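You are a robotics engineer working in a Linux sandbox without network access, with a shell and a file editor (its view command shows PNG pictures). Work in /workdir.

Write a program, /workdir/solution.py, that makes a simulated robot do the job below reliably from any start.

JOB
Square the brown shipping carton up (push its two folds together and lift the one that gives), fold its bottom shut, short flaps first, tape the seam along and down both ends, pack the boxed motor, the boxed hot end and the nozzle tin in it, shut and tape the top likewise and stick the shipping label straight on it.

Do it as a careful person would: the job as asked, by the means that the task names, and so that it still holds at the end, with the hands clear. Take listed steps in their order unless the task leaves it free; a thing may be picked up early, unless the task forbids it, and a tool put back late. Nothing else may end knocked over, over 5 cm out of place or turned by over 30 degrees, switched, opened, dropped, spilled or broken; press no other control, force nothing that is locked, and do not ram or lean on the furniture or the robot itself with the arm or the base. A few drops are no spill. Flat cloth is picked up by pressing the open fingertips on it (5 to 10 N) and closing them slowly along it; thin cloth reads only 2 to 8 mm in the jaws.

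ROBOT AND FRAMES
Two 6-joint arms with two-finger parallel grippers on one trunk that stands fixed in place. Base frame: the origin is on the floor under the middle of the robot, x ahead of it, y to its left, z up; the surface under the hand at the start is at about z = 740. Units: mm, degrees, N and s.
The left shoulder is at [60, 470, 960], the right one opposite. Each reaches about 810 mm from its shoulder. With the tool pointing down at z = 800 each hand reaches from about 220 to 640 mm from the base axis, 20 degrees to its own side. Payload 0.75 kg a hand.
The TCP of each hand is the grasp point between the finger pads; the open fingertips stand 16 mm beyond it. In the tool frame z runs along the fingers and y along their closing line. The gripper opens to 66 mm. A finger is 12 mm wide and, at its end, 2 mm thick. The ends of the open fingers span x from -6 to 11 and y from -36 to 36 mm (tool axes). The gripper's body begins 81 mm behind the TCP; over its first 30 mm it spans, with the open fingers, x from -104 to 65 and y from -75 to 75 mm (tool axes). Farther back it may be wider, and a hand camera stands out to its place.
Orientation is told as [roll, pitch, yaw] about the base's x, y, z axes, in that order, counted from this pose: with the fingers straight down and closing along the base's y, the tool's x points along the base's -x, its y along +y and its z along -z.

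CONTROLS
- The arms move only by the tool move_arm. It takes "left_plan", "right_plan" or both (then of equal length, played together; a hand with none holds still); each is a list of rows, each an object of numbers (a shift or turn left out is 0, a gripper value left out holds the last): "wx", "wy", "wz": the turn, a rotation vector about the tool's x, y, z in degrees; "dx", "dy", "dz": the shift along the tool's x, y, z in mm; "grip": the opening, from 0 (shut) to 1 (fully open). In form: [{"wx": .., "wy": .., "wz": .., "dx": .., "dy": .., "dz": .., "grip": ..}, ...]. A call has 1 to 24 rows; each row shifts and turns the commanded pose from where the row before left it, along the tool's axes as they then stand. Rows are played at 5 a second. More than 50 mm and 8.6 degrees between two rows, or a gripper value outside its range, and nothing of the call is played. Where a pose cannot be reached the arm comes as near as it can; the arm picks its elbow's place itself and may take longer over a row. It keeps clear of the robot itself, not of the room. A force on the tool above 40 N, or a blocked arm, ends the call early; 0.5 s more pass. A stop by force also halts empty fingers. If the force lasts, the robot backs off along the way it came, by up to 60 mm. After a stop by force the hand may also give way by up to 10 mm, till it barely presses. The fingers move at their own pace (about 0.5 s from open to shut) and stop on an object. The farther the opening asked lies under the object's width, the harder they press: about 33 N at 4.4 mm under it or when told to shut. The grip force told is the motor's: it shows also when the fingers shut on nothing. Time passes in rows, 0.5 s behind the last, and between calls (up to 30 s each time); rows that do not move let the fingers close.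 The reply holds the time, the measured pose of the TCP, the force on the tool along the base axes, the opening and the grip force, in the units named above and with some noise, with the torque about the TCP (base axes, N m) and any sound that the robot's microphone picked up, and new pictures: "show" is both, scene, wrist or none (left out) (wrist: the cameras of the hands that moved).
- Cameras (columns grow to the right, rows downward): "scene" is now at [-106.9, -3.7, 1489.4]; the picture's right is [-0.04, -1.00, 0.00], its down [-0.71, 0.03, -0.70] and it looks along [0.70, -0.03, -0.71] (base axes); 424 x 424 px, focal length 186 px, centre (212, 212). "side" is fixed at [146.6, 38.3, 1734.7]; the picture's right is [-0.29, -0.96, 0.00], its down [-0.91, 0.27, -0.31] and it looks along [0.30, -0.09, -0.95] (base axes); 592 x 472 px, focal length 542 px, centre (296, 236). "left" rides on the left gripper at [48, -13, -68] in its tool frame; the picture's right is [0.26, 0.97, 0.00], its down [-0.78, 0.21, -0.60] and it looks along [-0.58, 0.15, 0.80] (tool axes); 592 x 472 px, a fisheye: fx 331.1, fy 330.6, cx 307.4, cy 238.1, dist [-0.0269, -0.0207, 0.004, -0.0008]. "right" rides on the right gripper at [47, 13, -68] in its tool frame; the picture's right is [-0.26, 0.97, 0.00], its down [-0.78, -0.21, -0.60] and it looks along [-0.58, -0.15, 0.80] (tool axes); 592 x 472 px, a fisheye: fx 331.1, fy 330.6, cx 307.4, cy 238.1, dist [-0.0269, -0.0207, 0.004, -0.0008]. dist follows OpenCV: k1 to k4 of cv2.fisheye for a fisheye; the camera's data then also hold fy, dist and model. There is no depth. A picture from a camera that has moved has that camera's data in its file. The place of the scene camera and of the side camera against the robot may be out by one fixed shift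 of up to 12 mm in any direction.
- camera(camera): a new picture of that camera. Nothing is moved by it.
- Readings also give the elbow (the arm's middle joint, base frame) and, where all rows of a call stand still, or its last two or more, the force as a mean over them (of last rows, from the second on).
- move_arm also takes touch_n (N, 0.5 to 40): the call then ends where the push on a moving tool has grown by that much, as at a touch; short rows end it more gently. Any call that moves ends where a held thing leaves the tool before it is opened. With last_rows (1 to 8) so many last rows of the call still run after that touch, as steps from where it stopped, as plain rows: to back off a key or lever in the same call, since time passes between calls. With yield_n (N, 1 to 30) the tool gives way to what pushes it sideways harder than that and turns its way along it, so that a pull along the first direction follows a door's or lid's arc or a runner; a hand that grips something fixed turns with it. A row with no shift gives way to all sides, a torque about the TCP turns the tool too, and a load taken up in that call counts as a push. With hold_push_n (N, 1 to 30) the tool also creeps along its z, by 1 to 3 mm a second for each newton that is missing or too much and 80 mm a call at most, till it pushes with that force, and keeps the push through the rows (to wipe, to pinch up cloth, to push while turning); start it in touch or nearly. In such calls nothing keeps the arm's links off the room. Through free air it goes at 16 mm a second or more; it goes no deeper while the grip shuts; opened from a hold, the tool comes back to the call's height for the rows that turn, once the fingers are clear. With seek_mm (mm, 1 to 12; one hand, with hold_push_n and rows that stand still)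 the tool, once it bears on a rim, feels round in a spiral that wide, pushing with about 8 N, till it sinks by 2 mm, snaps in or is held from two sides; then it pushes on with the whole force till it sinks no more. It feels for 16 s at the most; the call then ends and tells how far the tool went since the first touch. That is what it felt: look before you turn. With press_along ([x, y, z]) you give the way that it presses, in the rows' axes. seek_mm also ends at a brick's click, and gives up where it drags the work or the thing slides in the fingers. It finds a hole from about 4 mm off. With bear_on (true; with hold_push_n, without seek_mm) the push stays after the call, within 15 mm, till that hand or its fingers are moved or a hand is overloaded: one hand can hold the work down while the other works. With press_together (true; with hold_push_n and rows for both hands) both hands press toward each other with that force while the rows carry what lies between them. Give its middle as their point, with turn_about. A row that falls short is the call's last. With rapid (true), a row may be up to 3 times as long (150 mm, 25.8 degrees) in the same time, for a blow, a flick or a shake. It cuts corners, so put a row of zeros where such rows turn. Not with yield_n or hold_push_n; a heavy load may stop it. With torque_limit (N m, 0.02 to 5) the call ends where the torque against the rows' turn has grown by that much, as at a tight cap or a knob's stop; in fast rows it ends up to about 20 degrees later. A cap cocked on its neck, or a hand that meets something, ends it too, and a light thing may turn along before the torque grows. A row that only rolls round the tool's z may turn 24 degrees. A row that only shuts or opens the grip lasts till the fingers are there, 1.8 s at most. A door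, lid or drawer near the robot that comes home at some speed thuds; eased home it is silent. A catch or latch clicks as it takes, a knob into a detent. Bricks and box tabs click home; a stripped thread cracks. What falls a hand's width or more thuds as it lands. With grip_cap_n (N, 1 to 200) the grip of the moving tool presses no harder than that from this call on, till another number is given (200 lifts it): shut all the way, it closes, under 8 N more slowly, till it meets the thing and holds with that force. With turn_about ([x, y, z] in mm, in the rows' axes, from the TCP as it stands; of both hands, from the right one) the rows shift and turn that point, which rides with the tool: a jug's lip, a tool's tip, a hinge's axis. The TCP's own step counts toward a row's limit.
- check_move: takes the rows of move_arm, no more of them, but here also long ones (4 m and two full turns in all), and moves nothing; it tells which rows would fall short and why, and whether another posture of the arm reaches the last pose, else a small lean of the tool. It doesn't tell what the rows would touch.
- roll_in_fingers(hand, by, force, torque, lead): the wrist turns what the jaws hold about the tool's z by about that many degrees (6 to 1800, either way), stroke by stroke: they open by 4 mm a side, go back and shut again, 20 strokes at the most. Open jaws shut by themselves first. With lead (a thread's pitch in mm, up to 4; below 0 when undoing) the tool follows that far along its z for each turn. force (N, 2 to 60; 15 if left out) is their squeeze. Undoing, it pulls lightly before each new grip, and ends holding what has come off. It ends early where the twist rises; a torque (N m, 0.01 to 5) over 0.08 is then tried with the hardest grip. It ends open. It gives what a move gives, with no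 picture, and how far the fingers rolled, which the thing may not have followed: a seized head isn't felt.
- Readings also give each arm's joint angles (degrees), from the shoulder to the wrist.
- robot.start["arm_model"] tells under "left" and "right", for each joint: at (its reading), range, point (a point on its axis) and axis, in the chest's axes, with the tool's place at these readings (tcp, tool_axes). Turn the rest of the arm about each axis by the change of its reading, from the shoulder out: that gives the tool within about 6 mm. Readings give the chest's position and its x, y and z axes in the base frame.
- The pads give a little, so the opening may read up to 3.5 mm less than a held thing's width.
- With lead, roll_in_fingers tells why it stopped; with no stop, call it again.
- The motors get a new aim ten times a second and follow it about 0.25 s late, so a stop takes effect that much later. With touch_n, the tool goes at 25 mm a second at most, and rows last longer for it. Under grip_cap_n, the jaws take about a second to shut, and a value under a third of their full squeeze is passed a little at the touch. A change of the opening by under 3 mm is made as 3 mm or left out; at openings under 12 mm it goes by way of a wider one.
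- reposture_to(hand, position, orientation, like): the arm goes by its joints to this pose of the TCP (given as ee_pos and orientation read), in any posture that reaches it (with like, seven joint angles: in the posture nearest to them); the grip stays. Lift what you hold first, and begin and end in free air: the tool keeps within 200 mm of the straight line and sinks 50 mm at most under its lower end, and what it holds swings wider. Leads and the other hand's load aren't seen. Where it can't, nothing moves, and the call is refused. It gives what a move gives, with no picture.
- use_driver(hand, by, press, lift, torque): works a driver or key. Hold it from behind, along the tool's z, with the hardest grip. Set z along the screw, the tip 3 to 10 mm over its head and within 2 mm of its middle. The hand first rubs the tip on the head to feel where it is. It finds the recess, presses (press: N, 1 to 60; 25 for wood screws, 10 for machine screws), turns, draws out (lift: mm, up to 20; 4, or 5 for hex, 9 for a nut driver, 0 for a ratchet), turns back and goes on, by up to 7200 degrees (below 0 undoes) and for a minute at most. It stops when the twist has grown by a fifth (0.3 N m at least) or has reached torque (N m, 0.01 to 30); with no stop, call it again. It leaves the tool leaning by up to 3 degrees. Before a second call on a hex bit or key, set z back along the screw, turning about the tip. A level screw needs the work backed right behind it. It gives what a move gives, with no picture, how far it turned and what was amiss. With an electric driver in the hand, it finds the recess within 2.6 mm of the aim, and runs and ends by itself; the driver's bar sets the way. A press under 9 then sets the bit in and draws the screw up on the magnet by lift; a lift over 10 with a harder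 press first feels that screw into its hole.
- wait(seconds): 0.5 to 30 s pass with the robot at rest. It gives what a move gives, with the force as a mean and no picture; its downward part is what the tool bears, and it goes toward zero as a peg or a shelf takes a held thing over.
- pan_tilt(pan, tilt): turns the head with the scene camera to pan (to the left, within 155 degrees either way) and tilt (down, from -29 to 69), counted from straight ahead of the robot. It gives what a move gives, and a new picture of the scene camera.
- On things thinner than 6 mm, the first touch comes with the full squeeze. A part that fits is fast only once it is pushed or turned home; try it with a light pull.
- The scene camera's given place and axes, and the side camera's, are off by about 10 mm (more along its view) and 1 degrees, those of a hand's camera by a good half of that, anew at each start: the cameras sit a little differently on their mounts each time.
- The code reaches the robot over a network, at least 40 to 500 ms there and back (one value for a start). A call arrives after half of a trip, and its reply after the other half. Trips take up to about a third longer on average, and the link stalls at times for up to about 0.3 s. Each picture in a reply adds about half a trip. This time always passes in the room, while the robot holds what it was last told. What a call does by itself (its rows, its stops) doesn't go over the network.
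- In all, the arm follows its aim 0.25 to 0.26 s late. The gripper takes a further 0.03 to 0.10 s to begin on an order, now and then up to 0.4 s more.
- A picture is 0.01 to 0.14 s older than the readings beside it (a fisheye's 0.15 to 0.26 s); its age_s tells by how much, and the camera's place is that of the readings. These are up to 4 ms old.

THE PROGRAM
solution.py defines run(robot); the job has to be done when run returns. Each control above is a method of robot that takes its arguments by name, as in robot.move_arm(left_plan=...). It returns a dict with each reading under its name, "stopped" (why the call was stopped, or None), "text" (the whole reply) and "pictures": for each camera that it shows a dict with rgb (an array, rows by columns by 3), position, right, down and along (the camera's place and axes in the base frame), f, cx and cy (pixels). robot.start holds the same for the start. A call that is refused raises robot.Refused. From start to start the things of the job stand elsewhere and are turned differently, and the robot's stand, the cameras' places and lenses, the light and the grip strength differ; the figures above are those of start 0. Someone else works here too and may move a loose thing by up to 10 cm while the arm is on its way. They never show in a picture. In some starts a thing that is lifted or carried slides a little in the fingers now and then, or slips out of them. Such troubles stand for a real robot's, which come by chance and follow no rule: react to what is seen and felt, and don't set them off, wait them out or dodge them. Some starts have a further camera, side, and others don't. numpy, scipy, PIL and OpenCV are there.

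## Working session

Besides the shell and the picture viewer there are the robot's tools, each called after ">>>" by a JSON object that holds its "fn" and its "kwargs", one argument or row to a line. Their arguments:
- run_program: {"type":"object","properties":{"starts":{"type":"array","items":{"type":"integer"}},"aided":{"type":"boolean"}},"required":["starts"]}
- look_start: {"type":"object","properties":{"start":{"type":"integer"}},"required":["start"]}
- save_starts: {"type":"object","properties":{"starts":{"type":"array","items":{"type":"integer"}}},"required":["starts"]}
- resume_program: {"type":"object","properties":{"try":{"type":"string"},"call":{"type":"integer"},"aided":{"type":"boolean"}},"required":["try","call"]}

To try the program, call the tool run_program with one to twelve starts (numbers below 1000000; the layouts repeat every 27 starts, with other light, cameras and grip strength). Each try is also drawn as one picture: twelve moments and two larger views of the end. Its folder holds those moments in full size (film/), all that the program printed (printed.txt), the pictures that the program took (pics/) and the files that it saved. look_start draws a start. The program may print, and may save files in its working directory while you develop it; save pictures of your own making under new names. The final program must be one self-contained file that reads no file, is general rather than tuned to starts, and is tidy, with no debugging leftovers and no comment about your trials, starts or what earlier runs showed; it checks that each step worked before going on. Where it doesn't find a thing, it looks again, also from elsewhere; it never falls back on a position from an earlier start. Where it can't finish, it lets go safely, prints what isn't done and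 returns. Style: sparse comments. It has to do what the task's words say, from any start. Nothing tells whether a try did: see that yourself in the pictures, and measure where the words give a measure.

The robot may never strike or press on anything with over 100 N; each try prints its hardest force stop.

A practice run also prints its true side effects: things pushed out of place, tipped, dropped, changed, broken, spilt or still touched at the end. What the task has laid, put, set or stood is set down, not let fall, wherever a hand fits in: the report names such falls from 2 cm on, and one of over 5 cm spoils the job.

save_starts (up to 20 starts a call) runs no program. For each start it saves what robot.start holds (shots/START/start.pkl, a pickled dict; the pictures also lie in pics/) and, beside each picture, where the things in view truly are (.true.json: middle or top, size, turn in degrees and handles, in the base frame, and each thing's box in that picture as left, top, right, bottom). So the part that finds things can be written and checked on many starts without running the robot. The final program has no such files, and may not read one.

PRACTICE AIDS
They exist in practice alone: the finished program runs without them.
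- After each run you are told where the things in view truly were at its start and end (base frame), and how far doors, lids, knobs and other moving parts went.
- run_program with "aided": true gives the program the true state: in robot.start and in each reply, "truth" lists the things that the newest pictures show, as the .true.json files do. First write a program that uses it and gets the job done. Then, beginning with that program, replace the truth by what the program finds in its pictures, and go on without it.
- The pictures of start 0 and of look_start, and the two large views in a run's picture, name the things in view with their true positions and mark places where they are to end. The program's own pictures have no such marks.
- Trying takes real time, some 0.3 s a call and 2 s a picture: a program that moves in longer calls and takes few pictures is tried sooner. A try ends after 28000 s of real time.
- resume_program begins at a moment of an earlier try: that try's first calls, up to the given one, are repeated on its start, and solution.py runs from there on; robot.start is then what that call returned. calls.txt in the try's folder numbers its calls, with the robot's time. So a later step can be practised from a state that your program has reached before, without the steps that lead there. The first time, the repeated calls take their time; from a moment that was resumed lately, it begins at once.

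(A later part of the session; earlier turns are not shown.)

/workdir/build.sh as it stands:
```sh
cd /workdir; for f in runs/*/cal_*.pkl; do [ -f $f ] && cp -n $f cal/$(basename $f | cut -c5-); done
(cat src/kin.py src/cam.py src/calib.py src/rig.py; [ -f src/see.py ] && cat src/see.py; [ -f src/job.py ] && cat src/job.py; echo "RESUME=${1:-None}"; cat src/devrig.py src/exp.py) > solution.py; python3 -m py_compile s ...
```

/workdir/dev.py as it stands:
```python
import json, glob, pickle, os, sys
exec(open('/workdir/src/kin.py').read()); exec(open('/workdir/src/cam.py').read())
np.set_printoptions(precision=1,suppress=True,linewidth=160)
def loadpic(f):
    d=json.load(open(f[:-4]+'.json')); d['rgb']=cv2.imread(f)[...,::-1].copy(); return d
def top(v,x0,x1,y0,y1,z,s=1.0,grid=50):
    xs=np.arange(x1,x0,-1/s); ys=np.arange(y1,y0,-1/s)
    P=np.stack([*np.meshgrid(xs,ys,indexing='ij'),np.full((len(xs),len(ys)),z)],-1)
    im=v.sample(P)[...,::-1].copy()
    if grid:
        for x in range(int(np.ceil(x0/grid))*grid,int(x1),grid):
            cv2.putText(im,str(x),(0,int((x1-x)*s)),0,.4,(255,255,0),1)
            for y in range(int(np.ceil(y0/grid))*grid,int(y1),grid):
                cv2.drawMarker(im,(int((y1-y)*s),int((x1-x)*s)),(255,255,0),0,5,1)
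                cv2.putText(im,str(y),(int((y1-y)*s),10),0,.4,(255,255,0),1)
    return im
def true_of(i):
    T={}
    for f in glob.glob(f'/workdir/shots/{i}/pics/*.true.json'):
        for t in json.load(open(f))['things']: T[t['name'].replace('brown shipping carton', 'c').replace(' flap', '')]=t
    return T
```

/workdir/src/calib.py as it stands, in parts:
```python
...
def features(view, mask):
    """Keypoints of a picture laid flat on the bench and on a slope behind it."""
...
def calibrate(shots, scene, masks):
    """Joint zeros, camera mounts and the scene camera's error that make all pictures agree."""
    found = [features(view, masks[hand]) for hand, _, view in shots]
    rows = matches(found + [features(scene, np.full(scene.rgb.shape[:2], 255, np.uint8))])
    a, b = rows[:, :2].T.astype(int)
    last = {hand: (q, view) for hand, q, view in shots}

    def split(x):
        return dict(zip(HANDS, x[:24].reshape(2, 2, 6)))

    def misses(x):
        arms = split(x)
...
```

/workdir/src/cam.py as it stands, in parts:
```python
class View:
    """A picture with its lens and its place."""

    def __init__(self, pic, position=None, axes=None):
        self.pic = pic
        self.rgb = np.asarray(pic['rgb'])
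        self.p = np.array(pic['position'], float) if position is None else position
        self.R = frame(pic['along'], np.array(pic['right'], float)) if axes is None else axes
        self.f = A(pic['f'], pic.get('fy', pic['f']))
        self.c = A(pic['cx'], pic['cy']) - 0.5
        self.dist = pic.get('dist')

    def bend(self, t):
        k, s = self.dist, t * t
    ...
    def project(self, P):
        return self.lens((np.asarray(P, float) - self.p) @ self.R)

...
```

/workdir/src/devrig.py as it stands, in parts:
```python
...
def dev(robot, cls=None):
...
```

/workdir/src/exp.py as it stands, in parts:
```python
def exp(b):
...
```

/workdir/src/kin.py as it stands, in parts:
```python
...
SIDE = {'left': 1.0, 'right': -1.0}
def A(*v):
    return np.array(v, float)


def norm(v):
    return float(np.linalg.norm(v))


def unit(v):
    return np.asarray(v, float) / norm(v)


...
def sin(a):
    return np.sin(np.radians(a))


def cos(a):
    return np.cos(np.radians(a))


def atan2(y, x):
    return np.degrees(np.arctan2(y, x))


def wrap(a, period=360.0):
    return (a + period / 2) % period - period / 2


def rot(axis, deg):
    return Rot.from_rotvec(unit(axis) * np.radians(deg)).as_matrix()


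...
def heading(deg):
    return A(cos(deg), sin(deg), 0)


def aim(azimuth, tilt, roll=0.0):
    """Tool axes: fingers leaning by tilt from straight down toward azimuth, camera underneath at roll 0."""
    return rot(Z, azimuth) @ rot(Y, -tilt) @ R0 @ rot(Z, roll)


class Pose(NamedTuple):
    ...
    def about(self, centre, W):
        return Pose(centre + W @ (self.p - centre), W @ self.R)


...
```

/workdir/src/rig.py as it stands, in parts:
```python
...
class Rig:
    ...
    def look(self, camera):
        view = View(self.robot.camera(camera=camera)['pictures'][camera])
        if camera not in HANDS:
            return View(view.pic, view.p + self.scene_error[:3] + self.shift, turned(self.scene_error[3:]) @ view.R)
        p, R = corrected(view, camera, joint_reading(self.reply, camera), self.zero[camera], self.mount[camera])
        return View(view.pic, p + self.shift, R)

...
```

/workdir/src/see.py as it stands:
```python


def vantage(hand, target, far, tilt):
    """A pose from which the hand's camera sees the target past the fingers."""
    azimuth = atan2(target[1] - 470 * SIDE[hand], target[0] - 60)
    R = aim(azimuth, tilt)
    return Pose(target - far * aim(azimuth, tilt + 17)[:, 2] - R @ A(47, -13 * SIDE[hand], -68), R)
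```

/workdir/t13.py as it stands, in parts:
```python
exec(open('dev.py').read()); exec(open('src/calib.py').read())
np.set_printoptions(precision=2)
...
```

>>> {"fn": "run_program", "kwargs": {
  "starts": [0,3,4,7,16,20],
  "aided": true
}}

```text
start 0: the program ran to its end; ended at 12 s after 13 calls; force stops 0; side effects: none; picture: runs/076_start0/film.png
truly, at the start (base frame, mm): brown shipping carton middle [442.0, 99.0, 742.0], turned -83.0 degrees; boxed motor middle [524.0, 314.0, 775.0], turned -95.0 degrees; brown shipping carton inside top [398.0, 94.0, 818.0], turned -83.0 degrees; boxed hot end middle [433.0, 330.0, 769.0], turned -104.0 degrees; nozzle tin middle [344.0, 342.0, 766.0], turned -100.0 degrees; shipping label middle [396.0, -428.0, 829.0], turned -93.0 degrees; brown shipping carton back bottom flap middle [373.0, -61.0, 751.0], turned to 0.0 degrees (shut 90.0, open 0.0); brown shipping carton back wall middle [461.0, -50.0, 751.0], turned to 178.0 degrees (shut 90.0, open 0.0); brown shipping carton front bottom flap middle [354.0, 88.0, 742.0], turned to 0.0 degrees (shut 90.0, open 0.0); brown shipping carton left bottom flap middle [354.0, 123.0, 748.0], turned to 0.0 degrees (shut 90.0, open 0.0); brown shipping carton back top flap middle [550.0, -38.0, 751.0], turned to 0.0 degrees (shut 90.0, open 0.0); red tape gun middle [466.0, -283.0, 783.0], turned -1.0 degrees; order board middle [435.0, 330.0, 747.0], turned -100.0 degrees; brown shipping carton left wall middle [438.0, 134.0, 748.0], turned to 2.0 degrees (shut 90.0, open 0.0); brown shipping carton front top flap middle [531.0, 110.0, 742.0], turned to 0.0 degrees (shut 90.0, open 0.0); brown shipping carton left top flap middle [522.0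, 145.0, 748.0], turned to 0.0 degrees (shut 90.0, open 0.0)
truly, at the end (base frame, mm): brown shipping carton middle [442.0, 99.0, 742.0], turned -83.0 degrees; boxed motor middle [524.0, 314.0, 775.0], turned -95.0 degrees; brown shipping carton inside top [398.0, 94.0, 818.0], turned -83.0 degrees; boxed hot end middle [433.0, 330.0, 769.0], turned -104.0 degrees; nozzle tin middle [344.0, 342.0, 766.0], turned -100.0 degrees; shipping label middle [396.0, -428.0, 829.0], turned -93.0 degrees; label feeder middle [422.0, -429.0, 791.0], turned -93.0 degrees; order board middle [435.0, 330.0, 747.0], turned -100.0 degrees; packing tool board middle [464.0, -364.0, 747.0], turned -93.0 degrees; red tape gun middle [466.0, -283.0, 783.0], turned -1.0 degrees; brown shipping carton left wall middle [438.0, 134.0, 748.0], turned to 2.0 degrees (shut 90.0, open 0.0); brown shipping carton left top flap middle [522.0, 145.0, 748.0], turned to 0.0 degrees (shut 90.0, open 0.0); brown shipping carton left bottom flap middle [354.0, 123.0, 748.0], turned to 0.0 degrees (shut 90.0, open 0.0); grey work t-shirt middle [522.0, 633.0, 784.0], its own corners (two of the hem, then the upper outer ends) [[428.0, 625.0, 743.0], [532.0, 651.0, 742.0], [441.0, 504.0, 752.0], [453.0, 692.0, 741.0]], the middle of its top edge [632.0, 601.0, 745.0], 12% lying open; brown shipping carton front top flap middle [531.0, 110.0, 742.0], turned to 0.0 degrees (shut 90.0, open 0.0); brown shipping carton front bottom flap middle [354.0, 88.0, 742.0], turned to 0.0 degrees (shut 90.0, open 0.0)
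truly, parts that move: brown shipping carton back bottom flap turns from 90 (shut) to 0 (open) degrees: 0 at the start, 0 to 0 on the way, 0 at the end; brown shipping carton back wall turns from 90 (shut) to 0 (open) degrees: 178 at the start, 178 to 178 on the way, 178 at the end; brown shipping carton front bottom flap turns from 90 (shut) to 0 (open) degrees: 0 at the start, 0 to 0 on the way, 0 at the end; brown shipping carton left bottom flap turns from 90 (shut) to 0 (open) degrees: 0 at the start, 0 to 0 on the way, 0 at the end; brown shipping carton back top flap turns from 90 (shut) to 0 (open) degrees: 0 at the start, 0 to 0 on the way, 0 at the end; brown shipping carton left wall turns from 90 (shut) to 0 (open) degrees: 2 at the start, 2 to 2 on the way, 2 at the end; brown shipping carton front top flap turns from 90 (shut) to 0 (open) degrees: 0 at the start, 0 to 0 on the way, 0 at the end; brown shipping carton left top flap turns from 90 (shut) to 0 (open) degrees: 0 at the start, 0 to 0 on the way, 0 at the end
{'left': array([-0.95, -0.21, -0.55,  0.21,  3.76, -2.89]), 'right': array([ 2.24, -0.39, -0.37, -3.56, -1.22,  5.78])} [-11.78   5.19  -1.08  -0.09   0.56   1.48]
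MARK end 13

start 3: the program ran to its end; ended at 85 s after 27 calls; force stops 0; side effects: none; picture: runs/076_start3/film.png
truly, at the start (base frame, mm): brown shipping carton middle [444.0, 83.0, 742.0], turned -88.0 degrees; boxed motor middle [528.0, 338.0, 775.0], turned -73.0 degrees; brown shipping carton inside top [400.0, 82.0, 818.0], turned -88.0 degrees; boxed hot end middle [438.0, 319.0, 769.0], turned -82.0 degrees; nozzle tin middle [351.0, 295.0, 766.0], turned -78.0 degrees; shipping label middle [394.0, -401.0, 829.0], turned -104.0 degrees; brown shipping carton back bottom flap middle [362.0, -70.0, 751.0], turned to 0.0 degrees (shut 90.0, open 0.0); order board middle [440.0, 319.0, 747.0], turned -78.0 degrees; brown shipping carton front bottom flap middle [356.0, 80.0, 742.0], turned to 0.0 degrees (shut 90.0, open 0.0); brown shipping carton left bottom flap middle [358.0, 115.0, 748.0], turned to 0.0 degrees (shut 90.0, open 0.0); brown shipping carton back wall middle [450.0, -66.0, 751.0], turned to 178.0 degrees (shut 90.0, open 0.0); brown shipping carton left wall middle [443.0, 119.0, 748.0], turned to 2.0 degrees (shut 90.0, open 0.0); brown shipping carton left top flap middle [528.0, 122.0, 748.0], turned to 0.0 degrees (shut 90.0, open 0.0); brown shipping carton back top flap middle [539.0, -63.0, 751.0], turned to 0.0 degrees (shut 90.0, open 0.0); brown shipping carton front top flap middle [533.0, 87.0, 742.0], turned to 0.0 degrees (shut 90.0, open 0.0); red tape gun middle [491.0, -272.0, 783.0], turned -12.0 degrees
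truly, at the end (base frame, mm): brown shipping carton middle [444.0, 83.0, 742.0], turned -88.0 degrees; boxed motor middle [528.0, 338.0, 775.0], turned -73.0 degrees; brown shipping carton inside top [400.0, 82.0, 818.0], turned -88.0 degrees; boxed hot end middle [438.0, 319.0, 769.0], turned -82.0 degrees; nozzle tin middle [351.0, 295.0, 766.0], turned -78.0 degrees; shipping label middle [394.0, -401.0, 829.0], turned -104.0 degrees; label feeder middle [420.0, -407.0, 791.0], turned -104.0 degrees; order board middle [440.0, 319.0, 747.0], turned -78.0 degrees; packing tool board middle [474.0, -351.0, 747.0], turned -104.0 degrees; red tape gun middle [491.0, -272.0, 783.0], turned -12.0 degrees; brown shipping carton left wall middle [443.0, 119.0, 748.0], turned to 2.0 degrees (shut 90.0, open 0.0); brown shipping carton left bottom flap middle [358.0, 115.0, 748.0], turned to 0.0 degrees (shut 90.0, open 0.0); brown shipping carton left top flap middle [528.0, 122.0, 748.0], turned to 0.0 degrees (shut 90.0, open 0.0); grey work t-shirt middle [522.0, 633.0, 784.0], its own corners (two of the hem, then the upper outer ends) [[428.0, 625.0, 743.0], [532.0, 651.0, 742.0], [441.0, 504.0, 752.0], [453.0, 692.0, 741.0]], the middle of its top edge [632.0, 601.0, 745.0], 12% lying open; brown shipping carton front bottom flap middle [356.0, 80.0, 742.0], turned to 0.0 degrees (shut 90.0, open 0.0); brown shipping carton front top flap middle [533.0, 87.0, 742.0], turned to 0.0 degrees (shut 90.0, open 0.0)
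truly, parts that move: brown shipping carton back bottom flap turns from 90 (shut) to 0 (open) degrees: 0 at the start, 0 to 0 on the way, 0 at the end; brown shipping carton front bottom flap turns from 90 (shut) to 0 (open) degrees: 0 at the start, 0 to 0 on the way, 0 at the end; brown shipping carton left bottom flap turns from 90 (shut) to 0 (open) degrees: 0 at the start, 0 to 0 on the way, 0 at the end; brown shipping carton back wall turns from 90 (shut) to 0 (open) degrees: 178 at the start, 178 to 178 on the way, 178 at the end; brown shipping carton left wall turns from 90 (shut) to 0 (open) degrees: 2 at the start, 2 to 2 on the way, 2 at the end; brown shipping carton left top flap turns from 90 (shut) to 0 (open) degrees: 0 at the start, 0 to 0 on the way, 0 at the end; brown shipping carton back top flap turns from 90 (shut) to 0 (open) degrees: 0 at the start, 0 to 0 on the way, 0 at the end; brown shipping carton front top flap turns from 90 (shut) to 0 (open) degrees: 0 at the start, 0 to 0 on the way, 0 at the end
{'left': array([-0.97,  0.07, -0.62,  2.44,  1.64, -2.85]), 'right': array([ 0.4 , -0.22,  0.17, -1.33, -0.02, -4.45])} [-3.82 -7.78  2.08 -1.58 -0.09 -0.48]
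MARK end 27

start 4: the program ran to its end; ended at 78 s after 27 calls; force stops 0; side effects: none; picture: runs/076_start4/film.png
truly, at the start (base frame, mm): brown shipping carton middle [429.0, 107.0, 742.0], turned -66.0 degrees; boxed motor middle [574.0, 352.0, 775.0], turned -88.0 degrees; brown shipping carton inside top [388.0, 89.0, 818.0], turned -66.0 degrees; boxed hot end middle [482.0, 356.0, 769.0], turned -97.0 degrees; nozzle tin middle [392.0, 356.0, 766.0], turned -93.0 degrees; shipping label middle [417.0, -443.0, 829.0], turned -90.0 degrees; brown shipping carton back bottom flap middle [408.0, -66.0, 751.0], turned to 0.0 degrees (shut 90.0, open 0.0); brown shipping carton front bottom flap middle [348.0, 71.0, 742.0], turned to 0.0 degrees (shut 90.0, open 0.0); brown shipping carton back wall middle [489.0, -31.0, 751.0], turned to 178.0 degrees (shut 90.0, open 0.0); brown shipping carton left bottom flap middle [337.0, 105.0, 748.0], turned to 0.0 degrees (shut 90.0, open 0.0); brown shipping carton left wall middle [415.0, 139.0, 748.0], turned to 2.0 degrees (shut 90.0, open 0.0); brown shipping carton back top flap middle [571.0, 5.0, 751.0], turned to 0.0 degrees (shut 90.0, open 0.0); order board middle [484.0, 356.0, 747.0], turned -93.0 degrees; brown shipping carton front top flap middle [511.0, 142.0, 742.0], turned to 0.0 degrees (shut 90.0, open 0.0); brown shipping carton left top flap middle [493.0, 173.0, 748.0], turned to 0.0 degrees (shut 90.0, open 0.0); red tape gun middle [479.0, -293.0, 783.0], turned 2.0 degrees
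truly, at the end (base frame, mm): brown shipping carton middle [429.0, 107.0, 742.0], turned -66.0 degrees; boxed motor middle [574.0, 352.0, 775.0], turned -88.0 degrees; brown shipping carton inside top [388.0, 89.0, 818.0], turned -66.0 degrees; boxed hot end middle [482.0, 356.0, 769.0], turned -97.0 degrees; nozzle tin middle [392.0, 356.0, 766.0], turned -93.0 degrees; shipping label middle [417.0, -443.0, 829.0], turned -90.0 degrees; label feeder middle [443.0, -443.0, 791.0], turned -90.0 degrees; packing tool board middle [482.0, -375.0, 747.0], turned -90.0 degrees; order board middle [484.0, 356.0, 747.0], turned -93.0 degrees; red tape gun middle [479.0, -293.0, 783.0], turned 2.0 degrees; brown shipping carton left top flap middle [493.0, 173.0, 748.0], turned to 0.0 degrees (shut 90.0, open 0.0); brown shipping carton left wall middle [415.0, 139.0, 748.0], turned to 2.0 degrees (shut 90.0, open 0.0); brown shipping carton front top flap middle [511.0, 142.0, 742.0], turned to 0.0 degrees (shut 90.0, open 0.0); brown shipping carton left bottom flap middle [337.0, 105.0, 748.0], turned to 0.0 degrees (shut 90.0, open 0.0); grey work t-shirt middle [522.0, 632.0, 784.0], its own corners (two of the hem, then the upper outer ends) [[428.0, 624.0, 743.0], [532.0, 651.0, 742.0], [441.0, 504.0, 752.0], [453.0, 692.0, 741.0]], the middle of its top edge [632.0, 600.0, 745.0], 12% lying open; brown shipping carton front bottom flap middle [348.0, 71.0, 742.0], turned to 0.0 degrees (shut 90.0, open 0.0)
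truly, parts that move: brown shipping carton back bottom flap turns from 90 (shut) to 0 (open) degrees: 0 at the start, 0 to 0 on the way, 0 at the end; brown shipping carton front bottom flap turns from 90 (shut) to 0 (open) degrees: 0 at the start, 0 to 0 on the way, 0 at the end; brown shipping carton back wall turns from 90 (shut) to 0 (open) degrees: 178 at the start, 178 to 178 on the way, 178 at the end; brown shipping carton left bottom flap turns from 90 (shut) to 0 (open) degrees: 0 at the start, 0 to 0 on the way, 0 at the end; brown shipping carton left wall turns from 90 (shut) to 0 (open) degrees: 2 at the start, 2 to 2 on the way, 2 at the end; brown shipping carton back top flap turns from 90 (shut) to 0 (open) degrees: 0 at the start, 0 to 0 on the way, 0 at the end; brown shipping carton front top flap turns from 90 (shut) to 0 (open) degrees: 0 at the start, 0 to 0 on the way, 0 at the end; brown shipping carton left top flap turns from 90 (shut) to 0 (open) degrees: 0 at the start, 0 to 0 on the way, 0 at the end
{'left': array([-0.68,  0.55, -0.53,  2.63, -2.16,  1.83]), 'right': array([-1.43,  0.13,  0.06,  2.77, -1.21, -6.48])} [-0.81 -1.98 -4.2  -0.01  0.69 -0.58]
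MARK end 27

start 7: the program ran to its end; ended at 84 s after 27 calls; force stops 0; side effects: none; picture: runs/076_start7/film.png
truly, at the start (base frame, mm): brown shipping carton middle [419.0, 55.0, 742.0], turned -91.0 degrees; boxed motor middle [517.0, 331.0, 775.0], turned -95.0 degrees; brown shipping carton inside top [374.0, 55.0, 818.0], turned -91.0 degrees; boxed hot end middle [427.0, 346.0, 769.0], turned -104.0 degrees; nozzle tin middle [337.0, 357.0, 766.0], turned -100.0 degrees; shipping label middle [443.0, -424.0, 829.0], turned -84.0 degrees; brown shipping carton back bottom flap middle [329.0, -94.0, 751.0], turned to 0.0 degrees (shut 90.0, open 0.0); brown shipping carton back wall middle [417.0, -95.0, 751.0], turned to 178.0 degrees (shut 90.0, open 0.0); brown shipping carton front bottom flap middle [330.0, 56.0, 742.0], turned to 0.0 degrees (shut 90.0, open 0.0); brown shipping carton back top flap middle [506.0, -96.0, 751.0], turned to 0.0 degrees (shut 90.0, open 0.0); brown shipping carton left bottom flap middle [334.0, 91.0, 748.0], turned to 0.0 degrees (shut 90.0, open 0.0); brown shipping carton left wall middle [419.0, 90.0, 748.0], turned to 2.0 degrees (shut 90.0, open 0.0); brown shipping carton front top flap middle [508.0, 54.0, 742.0], turned to 0.0 degrees (shut 90.0, open 0.0); brown shipping carton left top flap middle [504.0, 89.0, 748.0], turned to 0.0 degrees (shut 90.0, open 0.0); red tape gun middle [490.0, -269.0, 783.0], turned 8.0 degrees; order board middle [429.0, 346.0, 747.0], turned -100.0 degrees
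truly, at the end (base frame, mm): brown shipping carton middle [419.0, 55.0, 742.0], turned -91.0 degrees; boxed motor middle [517.0, 331.0, 775.0], turned -95.0 degrees; brown shipping carton inside top [374.0, 55.0, 818.0], turned -91.0 degrees; boxed hot end middle [427.0, 346.0, 769.0], turned -104.0 degrees; nozzle tin middle [337.0, 357.0, 766.0], turned -100.0 degrees; shipping label middle [443.0, -424.0, 829.0], turned -84.0 degrees; label feeder middle [469.0, -421.0, 791.0], turned -84.0 degrees; order board middle [429.0, 346.0, 747.0], turned -100.0 degrees; packing tool board middle [501.0, -350.0, 747.0], turned -84.0 degrees; red tape gun middle [490.0, -269.0, 783.0], turned 8.0 degrees; grey work t-shirt middle [522.0, 633.0, 784.0], its own corners (two of the hem, then the upper outer ends) [[428.0, 625.0, 743.0], [532.0, 651.0, 742.0], [441.0, 504.0, 752.0], [453.0, 692.0, 741.0]], the middle of its top edge [632.0, 601.0, 745.0], 12% lying open; brown shipping carton left wall middle [419.0, 90.0, 748.0], turned to 2.0 degrees (shut 90.0, open 0.0); brown shipping carton left bottom flap middle [334.0, 91.0, 748.0], turned to 0.0 degrees (shut 90.0, open 0.0); brown shipping carton left top flap middle [504.0, 89.0, 748.0], turned to 0.0 degrees (shut 90.0, open 0.0); brown shipping carton right wall middle [417.0, -131.0, 744.0], turned to 2.0 degrees (shut 90.0, open 0.0); brown shipping carton right bottom flap middle [332.0, -130.0, 744.0], turned to -0.0 degrees (shut 90.0, open 0.0)
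truly, parts that move: brown shipping carton back bottom flap turns from 90 (shut) to 0 (open) degrees: 0 at the start, 0 to 0 on the way, 0 at the end; brown shipping carton back wall turns from 90 (shut) to 0 (open) degrees: 178 at the start, 178 to 178 on the way, 178 at the end; brown shipping carton front bottom flap turns from 90 (shut) to 0 (open) degrees: 0 at the start, 0 to 0 on the way, 0 at the end; brown shipping carton back top flap turns from 90 (shut) to 0 (open) degrees: 0 at the start, 0 to 0 on the way, 0 at the end; brown shipping carton left bottom flap turns from 90 (shut) to 0 (open) degrees: 0 at the start, 0 to 0 on the way, 0 at the end; brown shipping carton left wall turns from 90 (shut) to 0 (open) degrees: 2 at the start, 2 to 2 on the way, 2 at the end; brown shipping carton front top flap turns from 90 (shut) to 0 (open) degrees: 0 at the start, 0 to 0 on the way, 0 at the end; brown shipping carton left top flap turns from 90 (shut) to 0 (open) degrees: 0 at the start, 0 to 0 on the way, 0 at the end
{'left': array([-0.98,  0.29, -0.01,  1.91,  2.22, -1.65]), 'right': array([-1.45,  0.06,  0.24,  4.7 ,  1.02, -0.3 ])} [ 0.61  4.12  7.67  0.74 -0.67  0.11]
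MARK end 27

start 16: the program ran to its end; ended at 83 s after 27 calls; force stops 0; side effects: none; picture: runs/076_start16/film.png
truly, at the start (base frame, mm): brown shipping carton middle [471.0, 92.0, 742.0], turned -92.0 degrees; boxed motor middle [564.0, 334.0, 775.0], turned -77.0 degrees; brown shipping carton inside top [427.0, 93.0, 818.0], turned -92.0 degrees; boxed hot end middle [473.0, 321.0, 769.0], turned -86.0 degrees; nozzle tin middle [384.0, 305.0, 766.0], turned -82.0 degrees; shipping label middle [435.0, -420.0, 829.0], turned -88.0 degrees; brown shipping carton back bottom flap middle [378.0, -55.0, 751.0], turned to 0.0 degrees (shut 90.0, open 0.0); brown shipping carton back wall middle [466.0, -58.0, 751.0], turned to 178.0 degrees (shut 90.0, open 0.0); order board middle [475.0, 322.0, 747.0], turned -82.0 degrees; brown shipping carton front bottom flap middle [382.0, 95.0, 742.0], turned to 0.0 degrees (shut 90.0, open 0.0); brown shipping carton back top flap middle [555.0, -61.0, 751.0], turned to 0.0 degrees (shut 90.0, open 0.0); red tape gun middle [492.0, -269.0, 783.0], turned 4.0 degrees; brown shipping carton left bottom flap middle [387.0, 130.0, 748.0], turned to 0.0 degrees (shut 90.0, open 0.0); brown shipping carton left wall middle [472.0, 127.0, 748.0], turned to 2.0 degrees (shut 90.0, open 0.0); brown shipping carton front top flap middle [560.0, 89.0, 742.0], turned to 0.0 degrees (shut 90.0, open 0.0); brown shipping carton left top flap middle [557.0, 124.0, 748.0], turned to 0.0 degrees (shut 90.0, open 0.0)
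truly, at the end (base frame, mm): brown shipping carton middle [471.0, 92.0, 742.0], turned -92.0 degrees; boxed motor middle [564.0, 334.0, 775.0], turned -77.0 degrees; brown shipping carton inside top [427.0, 93.0, 818.0], turned -92.0 degrees; boxed hot end middle [473.0, 321.0, 769.0], turned -86.0 degrees; nozzle tin middle [384.0, 305.0, 766.0], turned -82.0 degrees; shipping label middle [435.0, -420.0, 829.0], turned -88.0 degrees; label feeder middle [461.0, -419.0, 791.0], turned -88.0 degrees; order board middle [475.0, 322.0, 747.0], turned -82.0 degrees; packing tool board middle [497.0, -350.0, 747.0], turned -88.0 degrees; red tape gun middle [492.0, -269.0, 783.0], turned 4.0 degrees; brown shipping carton left bottom flap middle [387.0, 130.0, 748.0], turned to 0.0 degrees (shut 90.0, open 0.0); brown shipping carton left wall middle [472.0, 127.0, 748.0], turned to 2.0 degrees (shut 90.0, open 0.0); brown shipping carton front bottom flap middle [382.0, 95.0, 742.0], turned to 0.0 degrees (shut 90.0, open 0.0); grey work t-shirt middle [522.0, 632.0, 784.0], its own corners (two of the hem, then the upper outer ends) [[428.0, 624.0, 743.0], [532.0, 651.0, 742.0], [441.0, 504.0, 752.0], [453.0, 692.0, 741.0]], the middle of its top edge [632.0, 600.0, 745.0], 12% lying open; brown shipping carton left top flap middle [557.0, 124.0, 748.0], turned to 0.0 degrees (shut 90.0, open 0.0); brown shipping carton front top flap middle [560.0, 89.0, 742.0], turned to 0.0 degrees (shut 90.0, open 0.0)
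truly, parts that move: brown shipping carton back bottom flap turns from 90 (shut) to 0 (open) degrees: 0 at the start, 0 to 0 on the way, 0 at the end; brown shipping carton back wall turns from 90 (shut) to 0 (open) degrees: 178 at the start, 178 to 178 on the way, 178 at the end; brown shipping carton front bottom flap turns from 90 (shut) to 0 (open) degrees: 0 at the start, 0 to 0 on the way, 0 at the end; brown shipping carton back top flap turns from 90 (shut) to 0 (open) degrees: 0 at the start, 0 to 0 on the way, 0 at the end; brown shipping carton left bottom flap turns from 90 (shut) to 0 (open) degrees: 0 at the start, 0 to 0 on the way, 0 at the end; brown shipping carton left wall turns from 90 (shut) to 0 (open) degrees: 2 at the start, 2 to 2 on the way, 2 at the end; brown shipping carton front top flap turns from 90 (shut) to 0 (open) degrees: 0 at the start, 0 to 0 on the way, 0 at the end; brown shipping carton left top flap turns from 90 (shut) to 0 (open) degrees: 0 at the start, 0 to 0 on the way, 0 at the end
{'left': array([-0.27,  0.27, -0.15,  0.01,  0.76, -4.85]), 'right': array([ 0.47,  0.1 ,  0.1 , -0.59, -1.26,  2.3 ])} [11.28 -8.16  0.92 -0.73 -0.19 -0.68]
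MARK end 27

start 20: the program ran to its end; ended at 85 s after 27 calls; force stops 0; side effects: none; picture: runs/076_start20/film.png
truly, at the start (base frame, mm): boxed motor middle [561.0, 385.0, 775.0], turned -64.0 degrees; brown shipping carton inside top [412.0, 63.0, 818.0], turned -86.0 degrees; boxed hot end middle [475.0, 352.0, 769.0], turned -73.0 degrees; nozzle tin middle [393.0, 316.0, 766.0], turned -69.0 degrees; shipping label middle [399.0, -441.0, 829.0], turned -98.0 degrees; brown shipping carton back bottom flap middle [379.0, -90.0, 751.0], turned to 0.0 degrees (shut 90.0, open 0.0); brown shipping carton back wall middle [468.0, -84.0, 751.0], turned to 178.0 degrees (shut 90.0, open 0.0); brown shipping carton front bottom flap middle [368.0, 60.0, 742.0], turned to 0.0 degrees (shut 90.0, open 0.0); brown shipping carton left bottom flap middle [370.0, 95.0, 748.0], turned to 0.0 degrees (shut 90.0, open 0.0); brown shipping carton left wall middle [454.0, 101.0, 748.0], turned to 2.0 degrees (shut 90.0, open 0.0); brown shipping carton back top flap middle [556.0, -77.0, 751.0], turned to 0.0 degrees (shut 90.0, open 0.0); brown shipping carton front top flap middle [545.0, 72.0, 742.0], turned to 0.0 degrees (shut 90.0, open 0.0); brown shipping carton left top flap middle [539.0, 107.0, 748.0], turned to 0.0 degrees (shut 90.0, open 0.0); red tape gun middle [481.0, -302.0, 783.0], turned -6.0 degrees; order board middle [477.0, 353.0, 747.0], turned -69.0 degrees; packing tool board middle [472.0, -383.0, 747.0], turned -98.0 degrees
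truly, at the end (base frame, mm): brown shipping carton middle [457.0, 66.0, 742.0], turned -86.0 degrees; boxed motor middle [561.0, 385.0, 775.0], turned -64.0 degrees; brown shipping carton inside top [412.0, 63.0, 818.0], turned -86.0 degrees; boxed hot end middle [475.0, 352.0, 769.0], turned -73.0 degrees; nozzle tin middle [393.0, 316.0, 766.0], turned -69.0 degrees; shipping label middle [399.0, -441.0, 829.0], turned -98.0 degrees; label feeder middle [425.0, -445.0, 791.0], turned -98.0 degrees; packing tool board middle [472.0, -383.0, 747.0], turned -98.0 degrees; order board middle [477.0, 353.0, 747.0], turned -69.0 degrees; red tape gun middle [481.0, -302.0, 783.0], turned -6.0 degrees; brown shipping carton left wall middle [454.0, 101.0, 748.0], turned to 2.0 degrees (shut 90.0, open 0.0); grey work t-shirt middle [522.0, 632.0, 784.0], its own corners (two of the hem, then the upper outer ends) [[428.0, 624.0, 743.0], [532.0, 651.0, 742.0], [441.0, 504.0, 752.0], [453.0, 692.0, 741.0]], the middle of its top edge [632.0, 600.0, 745.0], 12% lying open; brown shipping carton left bottom flap middle [370.0, 95.0, 748.0], turned to 0.0 degrees (shut 90.0, open 0.0); brown shipping carton left top flap middle [539.0, 107.0, 748.0], turned to 0.0 degrees (shut 90.0, open 0.0); brown shipping carton right bottom flap middle [385.0, -125.0, 744.0], turned to -0.0 degrees (shut 90.0, open 0.0); brown shipping carton front bottom flap middle [368.0, 60.0, 742.0], turned to 0.0 degrees (shut 90.0, open 0.0)
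truly, parts that move: brown shipping carton back bottom flap turns from 90 (shut) to 0 (open) degrees: 0 at the start, 0 to 0 on the way, 0 at the end; brown shipping carton back wall turns from 90 (shut) to 0 (open) degrees: 178 at the start, 178 to 178 on the way, 178 at the end; brown shipping carton front bottom flap turns from 90 (shut) to 0 (open) degrees: 0 at the start, 0 to 0 on the way, 0 at the end; brown shipping carton left bottom flap turns from 90 (shut) to 0 (open) degrees: 0 at the start, 0 to 0 on the way, 0 at the end; brown shipping carton left wall turns from 90 (shut) to 0 (open) degrees: 2 at the start, 2 to 2 on the way, 2 at the end; brown shipping carton back top flap turns from 90 (shut) to 0 (open) degrees: 0 at the start, 0 to 0 on the way, 0 at the end; brown shipping carton front top flap turns from 90 (shut) to 0 (open) degrees: 0 at the start, 0 to 0 on the way, 0 at the end; brown shipping carton left top flap turns from 90 (shut) to 0 (open) degrees: 0 at the start, 0 to 0 on the way, 0 at the end
{'left': array([-1.09, -0.01, -0.07,  4.26, -2.03,  1.89]), 'right': array([-1.5 , -0.11, -0.07,  2.73,  0.49, -1.6 ])} [ 17.01   6.34 -10.21   0.18   0.32  -0.14]
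MARK end 27
```

```bash
cd /workdir; sh build.sh; ls cal; cat > vd.py <<'E'
exec(open('/workdir/dev.py').read())
def data(s):
    D=pickle.load(open(f'/workdir/runs/076_start{s}/data.pkl','rb'))
    for k in ('park','left','right','scene','goods','gun','label'):
        D[k]=View(*D[k]); D[k].mask=D['masks'].get({'goods':'left','gun':'right','label':'right'}.get(k,k))
    return D
def show(ims,cols,scale=1,out='/workdir/v/a.jpg'):
    H=max(i.shape[0] for i in ims); W=max(i.shape[1] for i in ims); o=np.zeros((H*((len(ims)-1)//cols+1),W*cols,3),np.uint8)
    for k,i in enumerate(ims): o[k//cols*H:k//cols*H+i.shape[0],k%cols*W:k%cols*W+i.shape[1]]=i if i.ndim==3 else i[...,None]
    cv2.imwrite(out,cv2.resize(o,None,fx=scale,fy=scale,interpolation=cv2.INTER_AREA)[...,::-1],[1,88])
E
python3 - <<'E'
exec(open('vd.py').read())
ims=[]
for s in (3,16):
    D=data(s); ims+=[D[k].rgb for k in ('left','goods','gun')]
show(ims,3,.88)
E
```

```text
1599_623.pkl
1793_571.pkl
1859_452.pkl
1931_565.pkl
2038_482.pkl
2068_427.pkl
```

View /workdir/v/a.jpg

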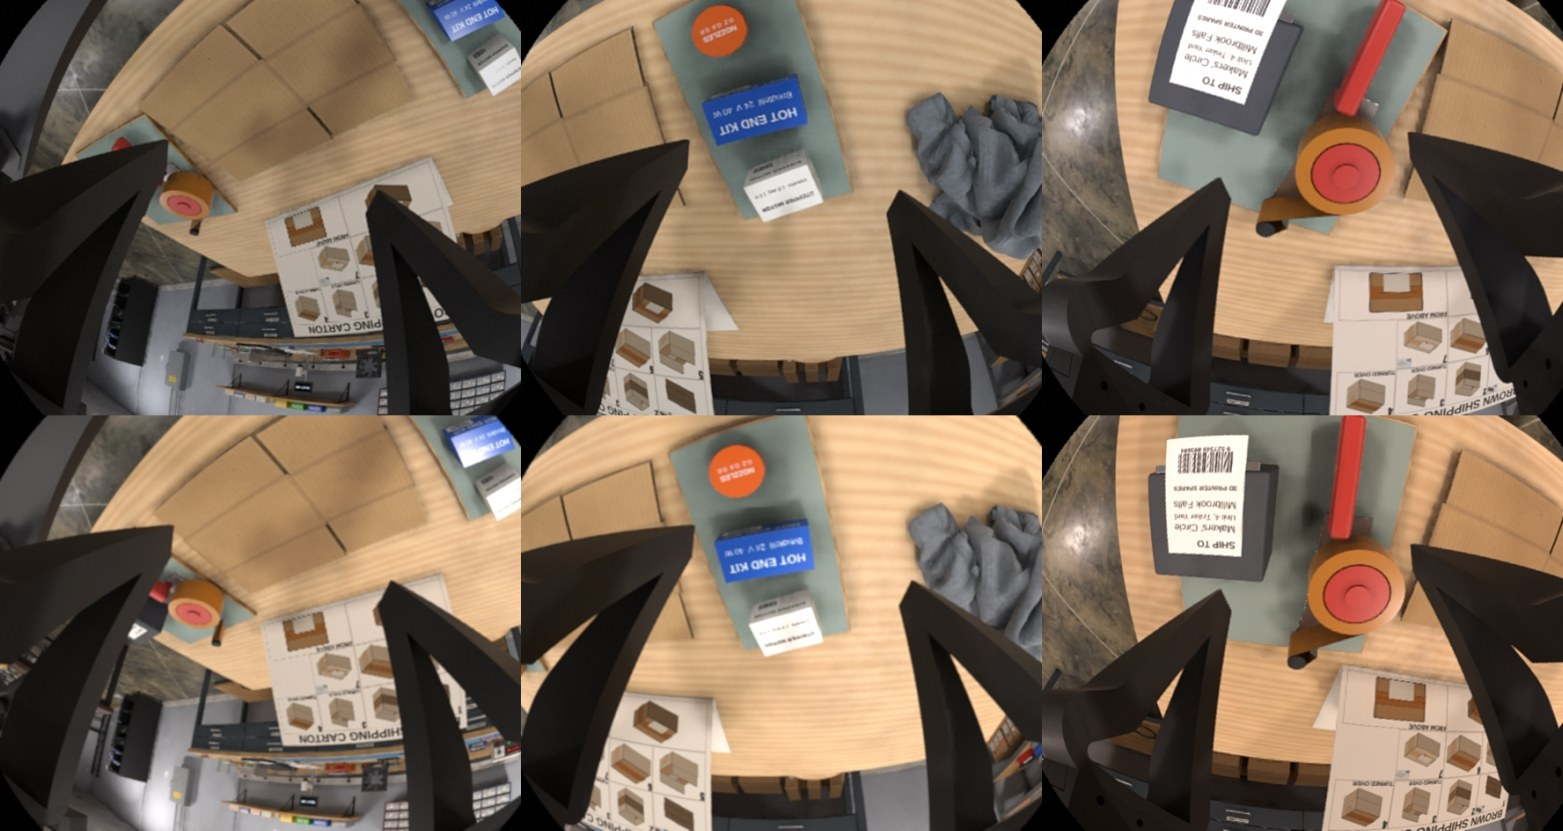

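```bash
cd /workdir && cat > src/see.py <<'E'


# ---------------------------------------------------------------- finding things

BENCH, BOARD, CARD = 740.0, 14.0, 3.5


class Place(NamedTuple):
    """Where a thing stands: a point, its turn, the angles of its hinges and how well it matched the pictures."""
    p: np.ndarray
    yaw: float
    angles: tuple = ()
    match: float = 0.0

    @property
    def along(self):
        return heading(self.yaw)

    @property
    def across(self):
        return heading(self.yaw + 90)

    def at(self, s, t, z=0.0):
        return self.p + s * self.along + t * self.across + z * Z

    def near(self, other, mm, degrees):
        return norm((self.p - other.p)[:2]) < mm and abs(wrap(self.yaw - other.yaw)) < degrees


def vantage(hand, target, far, tilt):
    """A pose from which the hand's camera sees the target past the fingers."""
    azimuth = atan2(target[1] - 470 * SIDE[hand], target[0] - 60)
    R = aim(azimuth, tilt)
    return Pose(target - far * aim(azimuth, tilt + 21)[:, 2] - R @ A(47, -13 * SIDE[hand], -68), R)


class Edges:
    """A picture's edges, sorted by direction."""

    def __init__(self, view):
        self.view, self.maps = view, {}
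        light = np.log(view.rgb.astype(np.float32) + 15)
        grey = light.mean(2, keepdims=True)
        image = cv2.GaussianBlur(grey, (0, 0), 0.9)[..., None] + 2 * cv2.GaussianBlur(light - grey, (0, 0), 1.5)
        gx, gy = (cv2.Sobel(image, cv2.CV_32F, *order) / 8 for order in ((1, 0), (0, 1)))
        xx, xy, yy = (gx * gx).mean(2), (gx * gy).mean(2), (gy * gy).mean(2)
        angle, power = 0.5 * np.arctan2(2 * xy, xx - yy), np.hypot(2 * xy, xx - yy)
        rows, cols = np.indices(power.shape, dtype=np.float32)
        strength = power / (power + 2 * np.median(power[view.mask > 0]) + 3e-5)
        for k in (-1, 1):
            strength *= power >= cv2.remap(power, cols + k * np.cos(angle), rows + k * np.sin(angle), cv2.INTER_LINEAR)
        self.sorted = [strength * np.exp(-(wrap(np.degrees(angle) + 90 - 15 * k, 180) / 18) ** 2) for k in range(12)]
        self.clear = cv2.erode(view.mask, np.ones((7, 7)), borderValue=0) > 0

    def support(self, P, T, slack):
        """How well edges through the points P along T agree with the picture; 0 where it can't tell."""
        px = self.view.project(P)
        d = self.view.project(P + T) - px
        blur = int(slack * self.view.f[0] / norm(P.reshape(-1, 3).mean(0) - self.view.p))
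        if blur not in self.maps:
            disc = cv2.getStructuringElement(cv2.MORPH_ELLIPSE, (2 * (blur // 2) + 1,) * 2)
            sigma = 0.9 + 0.5 * blur
            maps = [cv2.GaussianBlur(cv2.dilate(m, disc), (0, 0), sigma) * max(1, 2.5 * sigma / len(disc)) for m in self.sorted]
            self.maps[blur] = (np.minimum(maps, 1) - 0.2) * self.clear
        maps = self.maps[blur]
        k = np.rint(atan2(d[..., 1], d[..., 0]) / 15).astype(int) % 12
        (u, c), (v, r) = (np.modf(np.clip(px[..., i], 0, maps.shape[2 - i] - 2)) for i in (0, 1))
        c, r = c.astype(int), r.astype(int)
        return ((maps[k, r, c] * (1 - u) + maps[k, r, c + 1] * u) * (1 - v)
                + (maps[k, r + 1, c] * (1 - u) + maps[k, r + 1, c + 1] * u) * v)


class Shape:
    """Points on the edges of blocks (a corner and three sides each) and of level rings (middle and radius)."""

    def __init__(self, blocks=(), rings=(), spacing=6):
        self.blocks, P, T = np.array(blocks).reshape(-1, 4, 3), [], []
        for corner, *sides in self.blocks:
            for k, side in enumerate(sides):
                n = int(norm(side) / spacing + 0.3)
                starts = corner + np.array([0 * side, sides[k - 1], sides[k - 2], sides[k - 1] + sides[k - 2]])
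                P.append((starts + (np.arange(n)[:, None, None] + 0.5) / max(n, 1) * side).reshape(-1, 3))
                T.append(np.tile(unit(side), (4 * n, 1)))
        for middle, radius in rings:
            spokes = np.array([heading(a) for a in np.arange(0, 360, 40 * spacing / radius)])
            P.append(middle + radius * spokes)
            T.append(np.cross(Z, spokes))
        self.P, self.T = np.vstack(P), np.vstack(T)

    def seen_from(self, eye):
        inverse, pad = np.linalg.inv(self.blocks[:, 1:]), 0.05 / np.linalg.norm(self.blocks[:, None, 1:], axis=-1)
        u, d = (self.P - self.blocks[:, :1]) @ inverse, (eye - self.P) @ inverse + 1e-9
        t0, t1 = (pad - u) / d, (1 - pad - u) / d
        free = ~(np.maximum(np.minimum(t0, t1).max(-1), 0) < np.maximum(t0, t1).min(-1)).any(0)
        return self.P[free], self.T[free]


def cuboid(length, width, low, high, middle=0.0):
    return A(middle - length / 2, -width / 2, low), length * X, width * Y, (high - low) * Z


def tube(skew, upper, lower):
    """The carton about its middle, with the flaps' angles at either end in the order front, right, back, left."""
    slant, corner, blocks = heading(skew), -110 * X - 75 * heading(skew), []
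    for k, (way, length, half) in enumerate(((X, 220, 50.5), (slant, 150, 47), (-X, 220, 50.5), (-slant, 150, 47))):
        out = np.cross(way, Z)
        blocks.append((corner - half * Z, length * way, CARD * out, 2 * half * Z))
        for up, f in ((Z, upper[k]), (-Z, lower[k])):
            blocks.append((corner + half * up + 2 * way, (length - 4) * way, CARD * (out * cos(f) + up * sin(f)),
                           74.5 * (up * cos(f) - out * sin(f))))
        corner = corner + length * way
    return np.array(blocks)


def raised(blocks, z):
    return Shape(blocks + np.array([z * Z, 0 * Z, 0 * Z, 0 * Z]), spacing=14)


def lying(skew, far=0.0):
    return raised(tube(skew, [0] * 4, [far] * 4) @ rot(X, 90).T, CARD + 75 * sin(skew))


def upside_down(skew, *flaps):
    return raised(tube(skew, flaps, [0] * 4), 125.5)


def upright(skew, *flaps):
    return raised(tube(skew, flaps, [90] * 4), 54)


def agreement(pictures, shape, about, places):
    """The pictures' support for the shape at each of the places (x, y, z, yaw), and the number of points judged."""
    total, count = np.zeros(len(places)), 0
    turns = Rot.from_euler('z', places[:, 3:], degrees=True).as_matrix().transpose(0, 2, 1)
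    for edges, slack in pictures:
        P, T = shape.seen_from((edges.view.p - about[:3]) @ rot(Z, about[3]))
        step = 1 + len(P) * len(places) // 600000
        votes = edges.support(P[::step] @ turns + places[:, None, :3], T[::step] @ turns, slack)
        total, count = total + step * votes.sum(1), count + step * np.count_nonzero(votes[0])
    return total, count


def locate(views, model, guess, mm, degrees, hinges=(), rise=0):
    """Fits the model to the pictures within mm and degrees of the guess; hinges gives the range of each angle."""
    edges = [Edges(view) for view in views]

    def grid(x, step, n, m):
        spin = min(degrees / m, step * 57 / size)
        axes = [np.arange(-k, k + 1) * d for k, d in ((n, step), (n, step), (int(rise > 0 and n < 3), step), (m * (degrees > 0), spin))]
        return x + np.stack(np.meshgrid(*axes, indexing='ij'), -1).reshape(-1, 4)

    def refine(x, angles, steps):
        for step in steps:
            pictures, places = [(e, step) for e in edges], grid(x, step, 2, 2)
            x = places[agreement(pictures, model(*angles), x, places)[0].argmax()]
            for k, (low, high) in enumerate(hinges):
                fine = step * (1.3 if k else 0.6)
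                tries = np.arange(low, high + 0.1, fine) if step > 2 else np.unique(np.clip(angles[k] + fine * np.arange(-2, 3), low, high))
                places = x[None] if k else grid(x, step, 1, 1)
                scores = np.array([agreement(pictures, model(*angles[:k], a, *angles[k + 1:]), x, places)[0] for a in tries])
                i, j = np.unravel_index(scores.argmax(), scores.shape)
                x, angles = places[j], (*angles[:k], float(tries[i]), *angles[k + 1:])
        score, count = agreement([(e, 1) for e in edges], model(*angles), x, x[None])
        return score[0], count, x, angles

    shape, x = model(*guess.angles), np.append(guess.p, guess.yaw)
    size = np.linalg.norm(shape.P[:, :2], axis=1).mean()
    places = grid(x, 7, max(3, int(mm / 7)), max(1, int(degrees * size / 400)))
    scores, found = agreement([(e, 7) for e in edges], shape, x, places)[0], []
    for _ in range(5):
        best = places[scores.argmax()]
        scores[np.linalg.norm((places - best) * A(1, 1, 1, size / 57), axis=1) < 15] = -np.inf
        found.append(refine(best, guess.angles, (3, 1.5)))
    score, count, x, angles = refine(*max(found, key=lambda f: f[0])[2:], (2.5, 1.2, 0.6, 0.3))
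    return Place(x[:3], x[3], angles, score / max(count, 0.25 * len(shape.P)) + 0.2)


def gun_shape():
    return Shape([cuboid(125, 24, 28, 58, 2.5)], [(A(133, 25, 67), 54), (A(133, 25, 68), 38), (A(242, -26, 69), 12)])


def label_shape():
    return Shape([cuboid(114, 76, 88.7, 89.2)])
E
python3 - <<'E'
import re
s=open('src/cam.py').read()
s=s.replace("def __init__(self, pic, position=None, axes=None):","def __init__(self, pic, position=None, axes=None, mask=None):")
s=s.replace("        self.dist = pic.get('dist')\n","        self.dist = pic.get('dist')\n        self.mask = np.full(self.rgb.shape[:2], 255, np.uint8) if mask is None else mask\n")
open('src/cam.py','w').write(s)
s=open('src/rig.py').read()
s=s.replace("return View(view.pic, p + self.shift, R)","return View(view.pic, p + self.shift, R, self.masks.get(camera))")
open('src/rig.py','w').write(s)
s=open('src/calib.py').read()
s=s.replace("features(scene, np.full(scene.rgb.shape[:2], 255, np.uint8))","features(scene, scene.mask)")
open('src/calib.py','w').write(s)
s=open('vd.py').read()
s=s.replace("D[k]=View(*D[k]); D[k].mask=D['masks'].get({'goods':'left','gun':'right','label':'right'}.get(k,k))","D[k]=View(*D[k],D['masks'].get({'goods':'left','gun':'right','label':'right'}.get(k,k)))")
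s+='''
exec(open('/workdir/src/see.py').read())
def overlay(v,shape,pl,zoom=1,crop=True,pad=25):
    P,T=shape.seen_from((v.p-pl.p)@rot(Z,pl.yaw)); px=v.project(P@rot(Z,pl.yaw).T+pl.p)
    lo=np.clip(px.min(0)-pad,0,None).astype(int); hi=np.minimum(px.max(0)+pad,v.rgb.shape[1::-1]).astype(int)
    im=v.rgb[lo[1]:hi[1],lo[0]:hi[0]]
    if zoom>20: zoom=zoom/max(im.shape[:2])
    im=cv2.resize(im,None,fx=zoom,fy=zoom,interpolation=cv2.INTER_CUBIC)
    for p in (px-lo+.5)*zoom: cv2.circle(im,(int(p[0]),int(p[1])),1,(0,255,0),-1)
    return im
'''
open('vd.py','w').write(s)
E
cat > t21.py <<'E'
exec(open('vd.py').read())
ims=[]
for s in (0,3,4,7,16,20):
    D=data(s); T=D['truth']; t0=time.time()
    V=[D[k] for k in ('left','right','scene')]
    f=locate(V,lying,Place(A(440,0,740),-88,(2,)),110,28,rise=1)
    tc=(A(*T['c left wall']['centre'])+110*heading(T['c']['yaw']))
    print(s,'flat',f.p-[*tc[:2],740],round(f.yaw-T['c']['yaw'],1),round(f.match,2),round(time.time()-t0,1),end=' ')
    z=f.p[2]; t0=time.time()
    g=locate([D['gun'],D['park']],gun_shape,Place(A(385,-295,z),0),110,30); t=T['red tape gun']
    print('gun',(g.p-t['handles'][0])[:2],round(g.yaw-t['yaw'],1),round(g.match,2),round(time.time()-t0,1),end=' ')
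    l=locate([D['label'],D['gun'],D['park']],label_shape,Place(A(410,-425,z),0),110,30,rise=1); t=T['shipping label']
    print('lab',(l.p-t['centre'])[:2],round(l.p[2]-z,1),round(l.yaw-t['yaw']-90,1),round(l.match,2))
    if s in (0,3): ims+=[overlay(D['left'],lying(2),f,500),overlay(D['gun'],gun_shape(),g,500),overlay(D['label'],label_shape(),l,500)]
show(ims,3)
E
python3 t21.py
```

```text
0 flat [-1.9  4.7  5.2] 1.3 0.35 2.1 gun [3.3 2.4] 2.5 0.56 0.8 lab [6.4 4.2] 1.2 1.1 0.69
3 flat [-2.2 -0.6  1.9] 0.1 0.36 2.0 gun [-2.5  2.6] -0.3 0.55 0.7 lab [ 0.2 -0.9] 0.6 0.1 0.64
4 flat [ 7.1 -1.1 -1.2] -1.3 0.36 1.9 gun [1.6 0.2] -0.2 0.55 0.8 lab [ 3.4 -0.3] 1.2 -0.6 0.71
7 flat [-3.9  4.5 -3.6] 0.8 0.37 1.9 gun [-6.8  3.7] 0.8 0.54 0.7 lab [-5.   4.5] 2.4 -0.2 0.66
16 flat [0.1 2.1 0.6] 0.9 0.38 2.0 gun [-1.   3.8] -0.0 0.53 0.7 lab [3.  1.1] -0.6 0.2 0.71
20 flat [ 4.5 -6.2  2.1] -0.4 0.33 1.9 gun [-1.  -2.9] 0.8 0.52 0.8 lab [ 0.  -2.6] 0.0 -0.4 0.69
```

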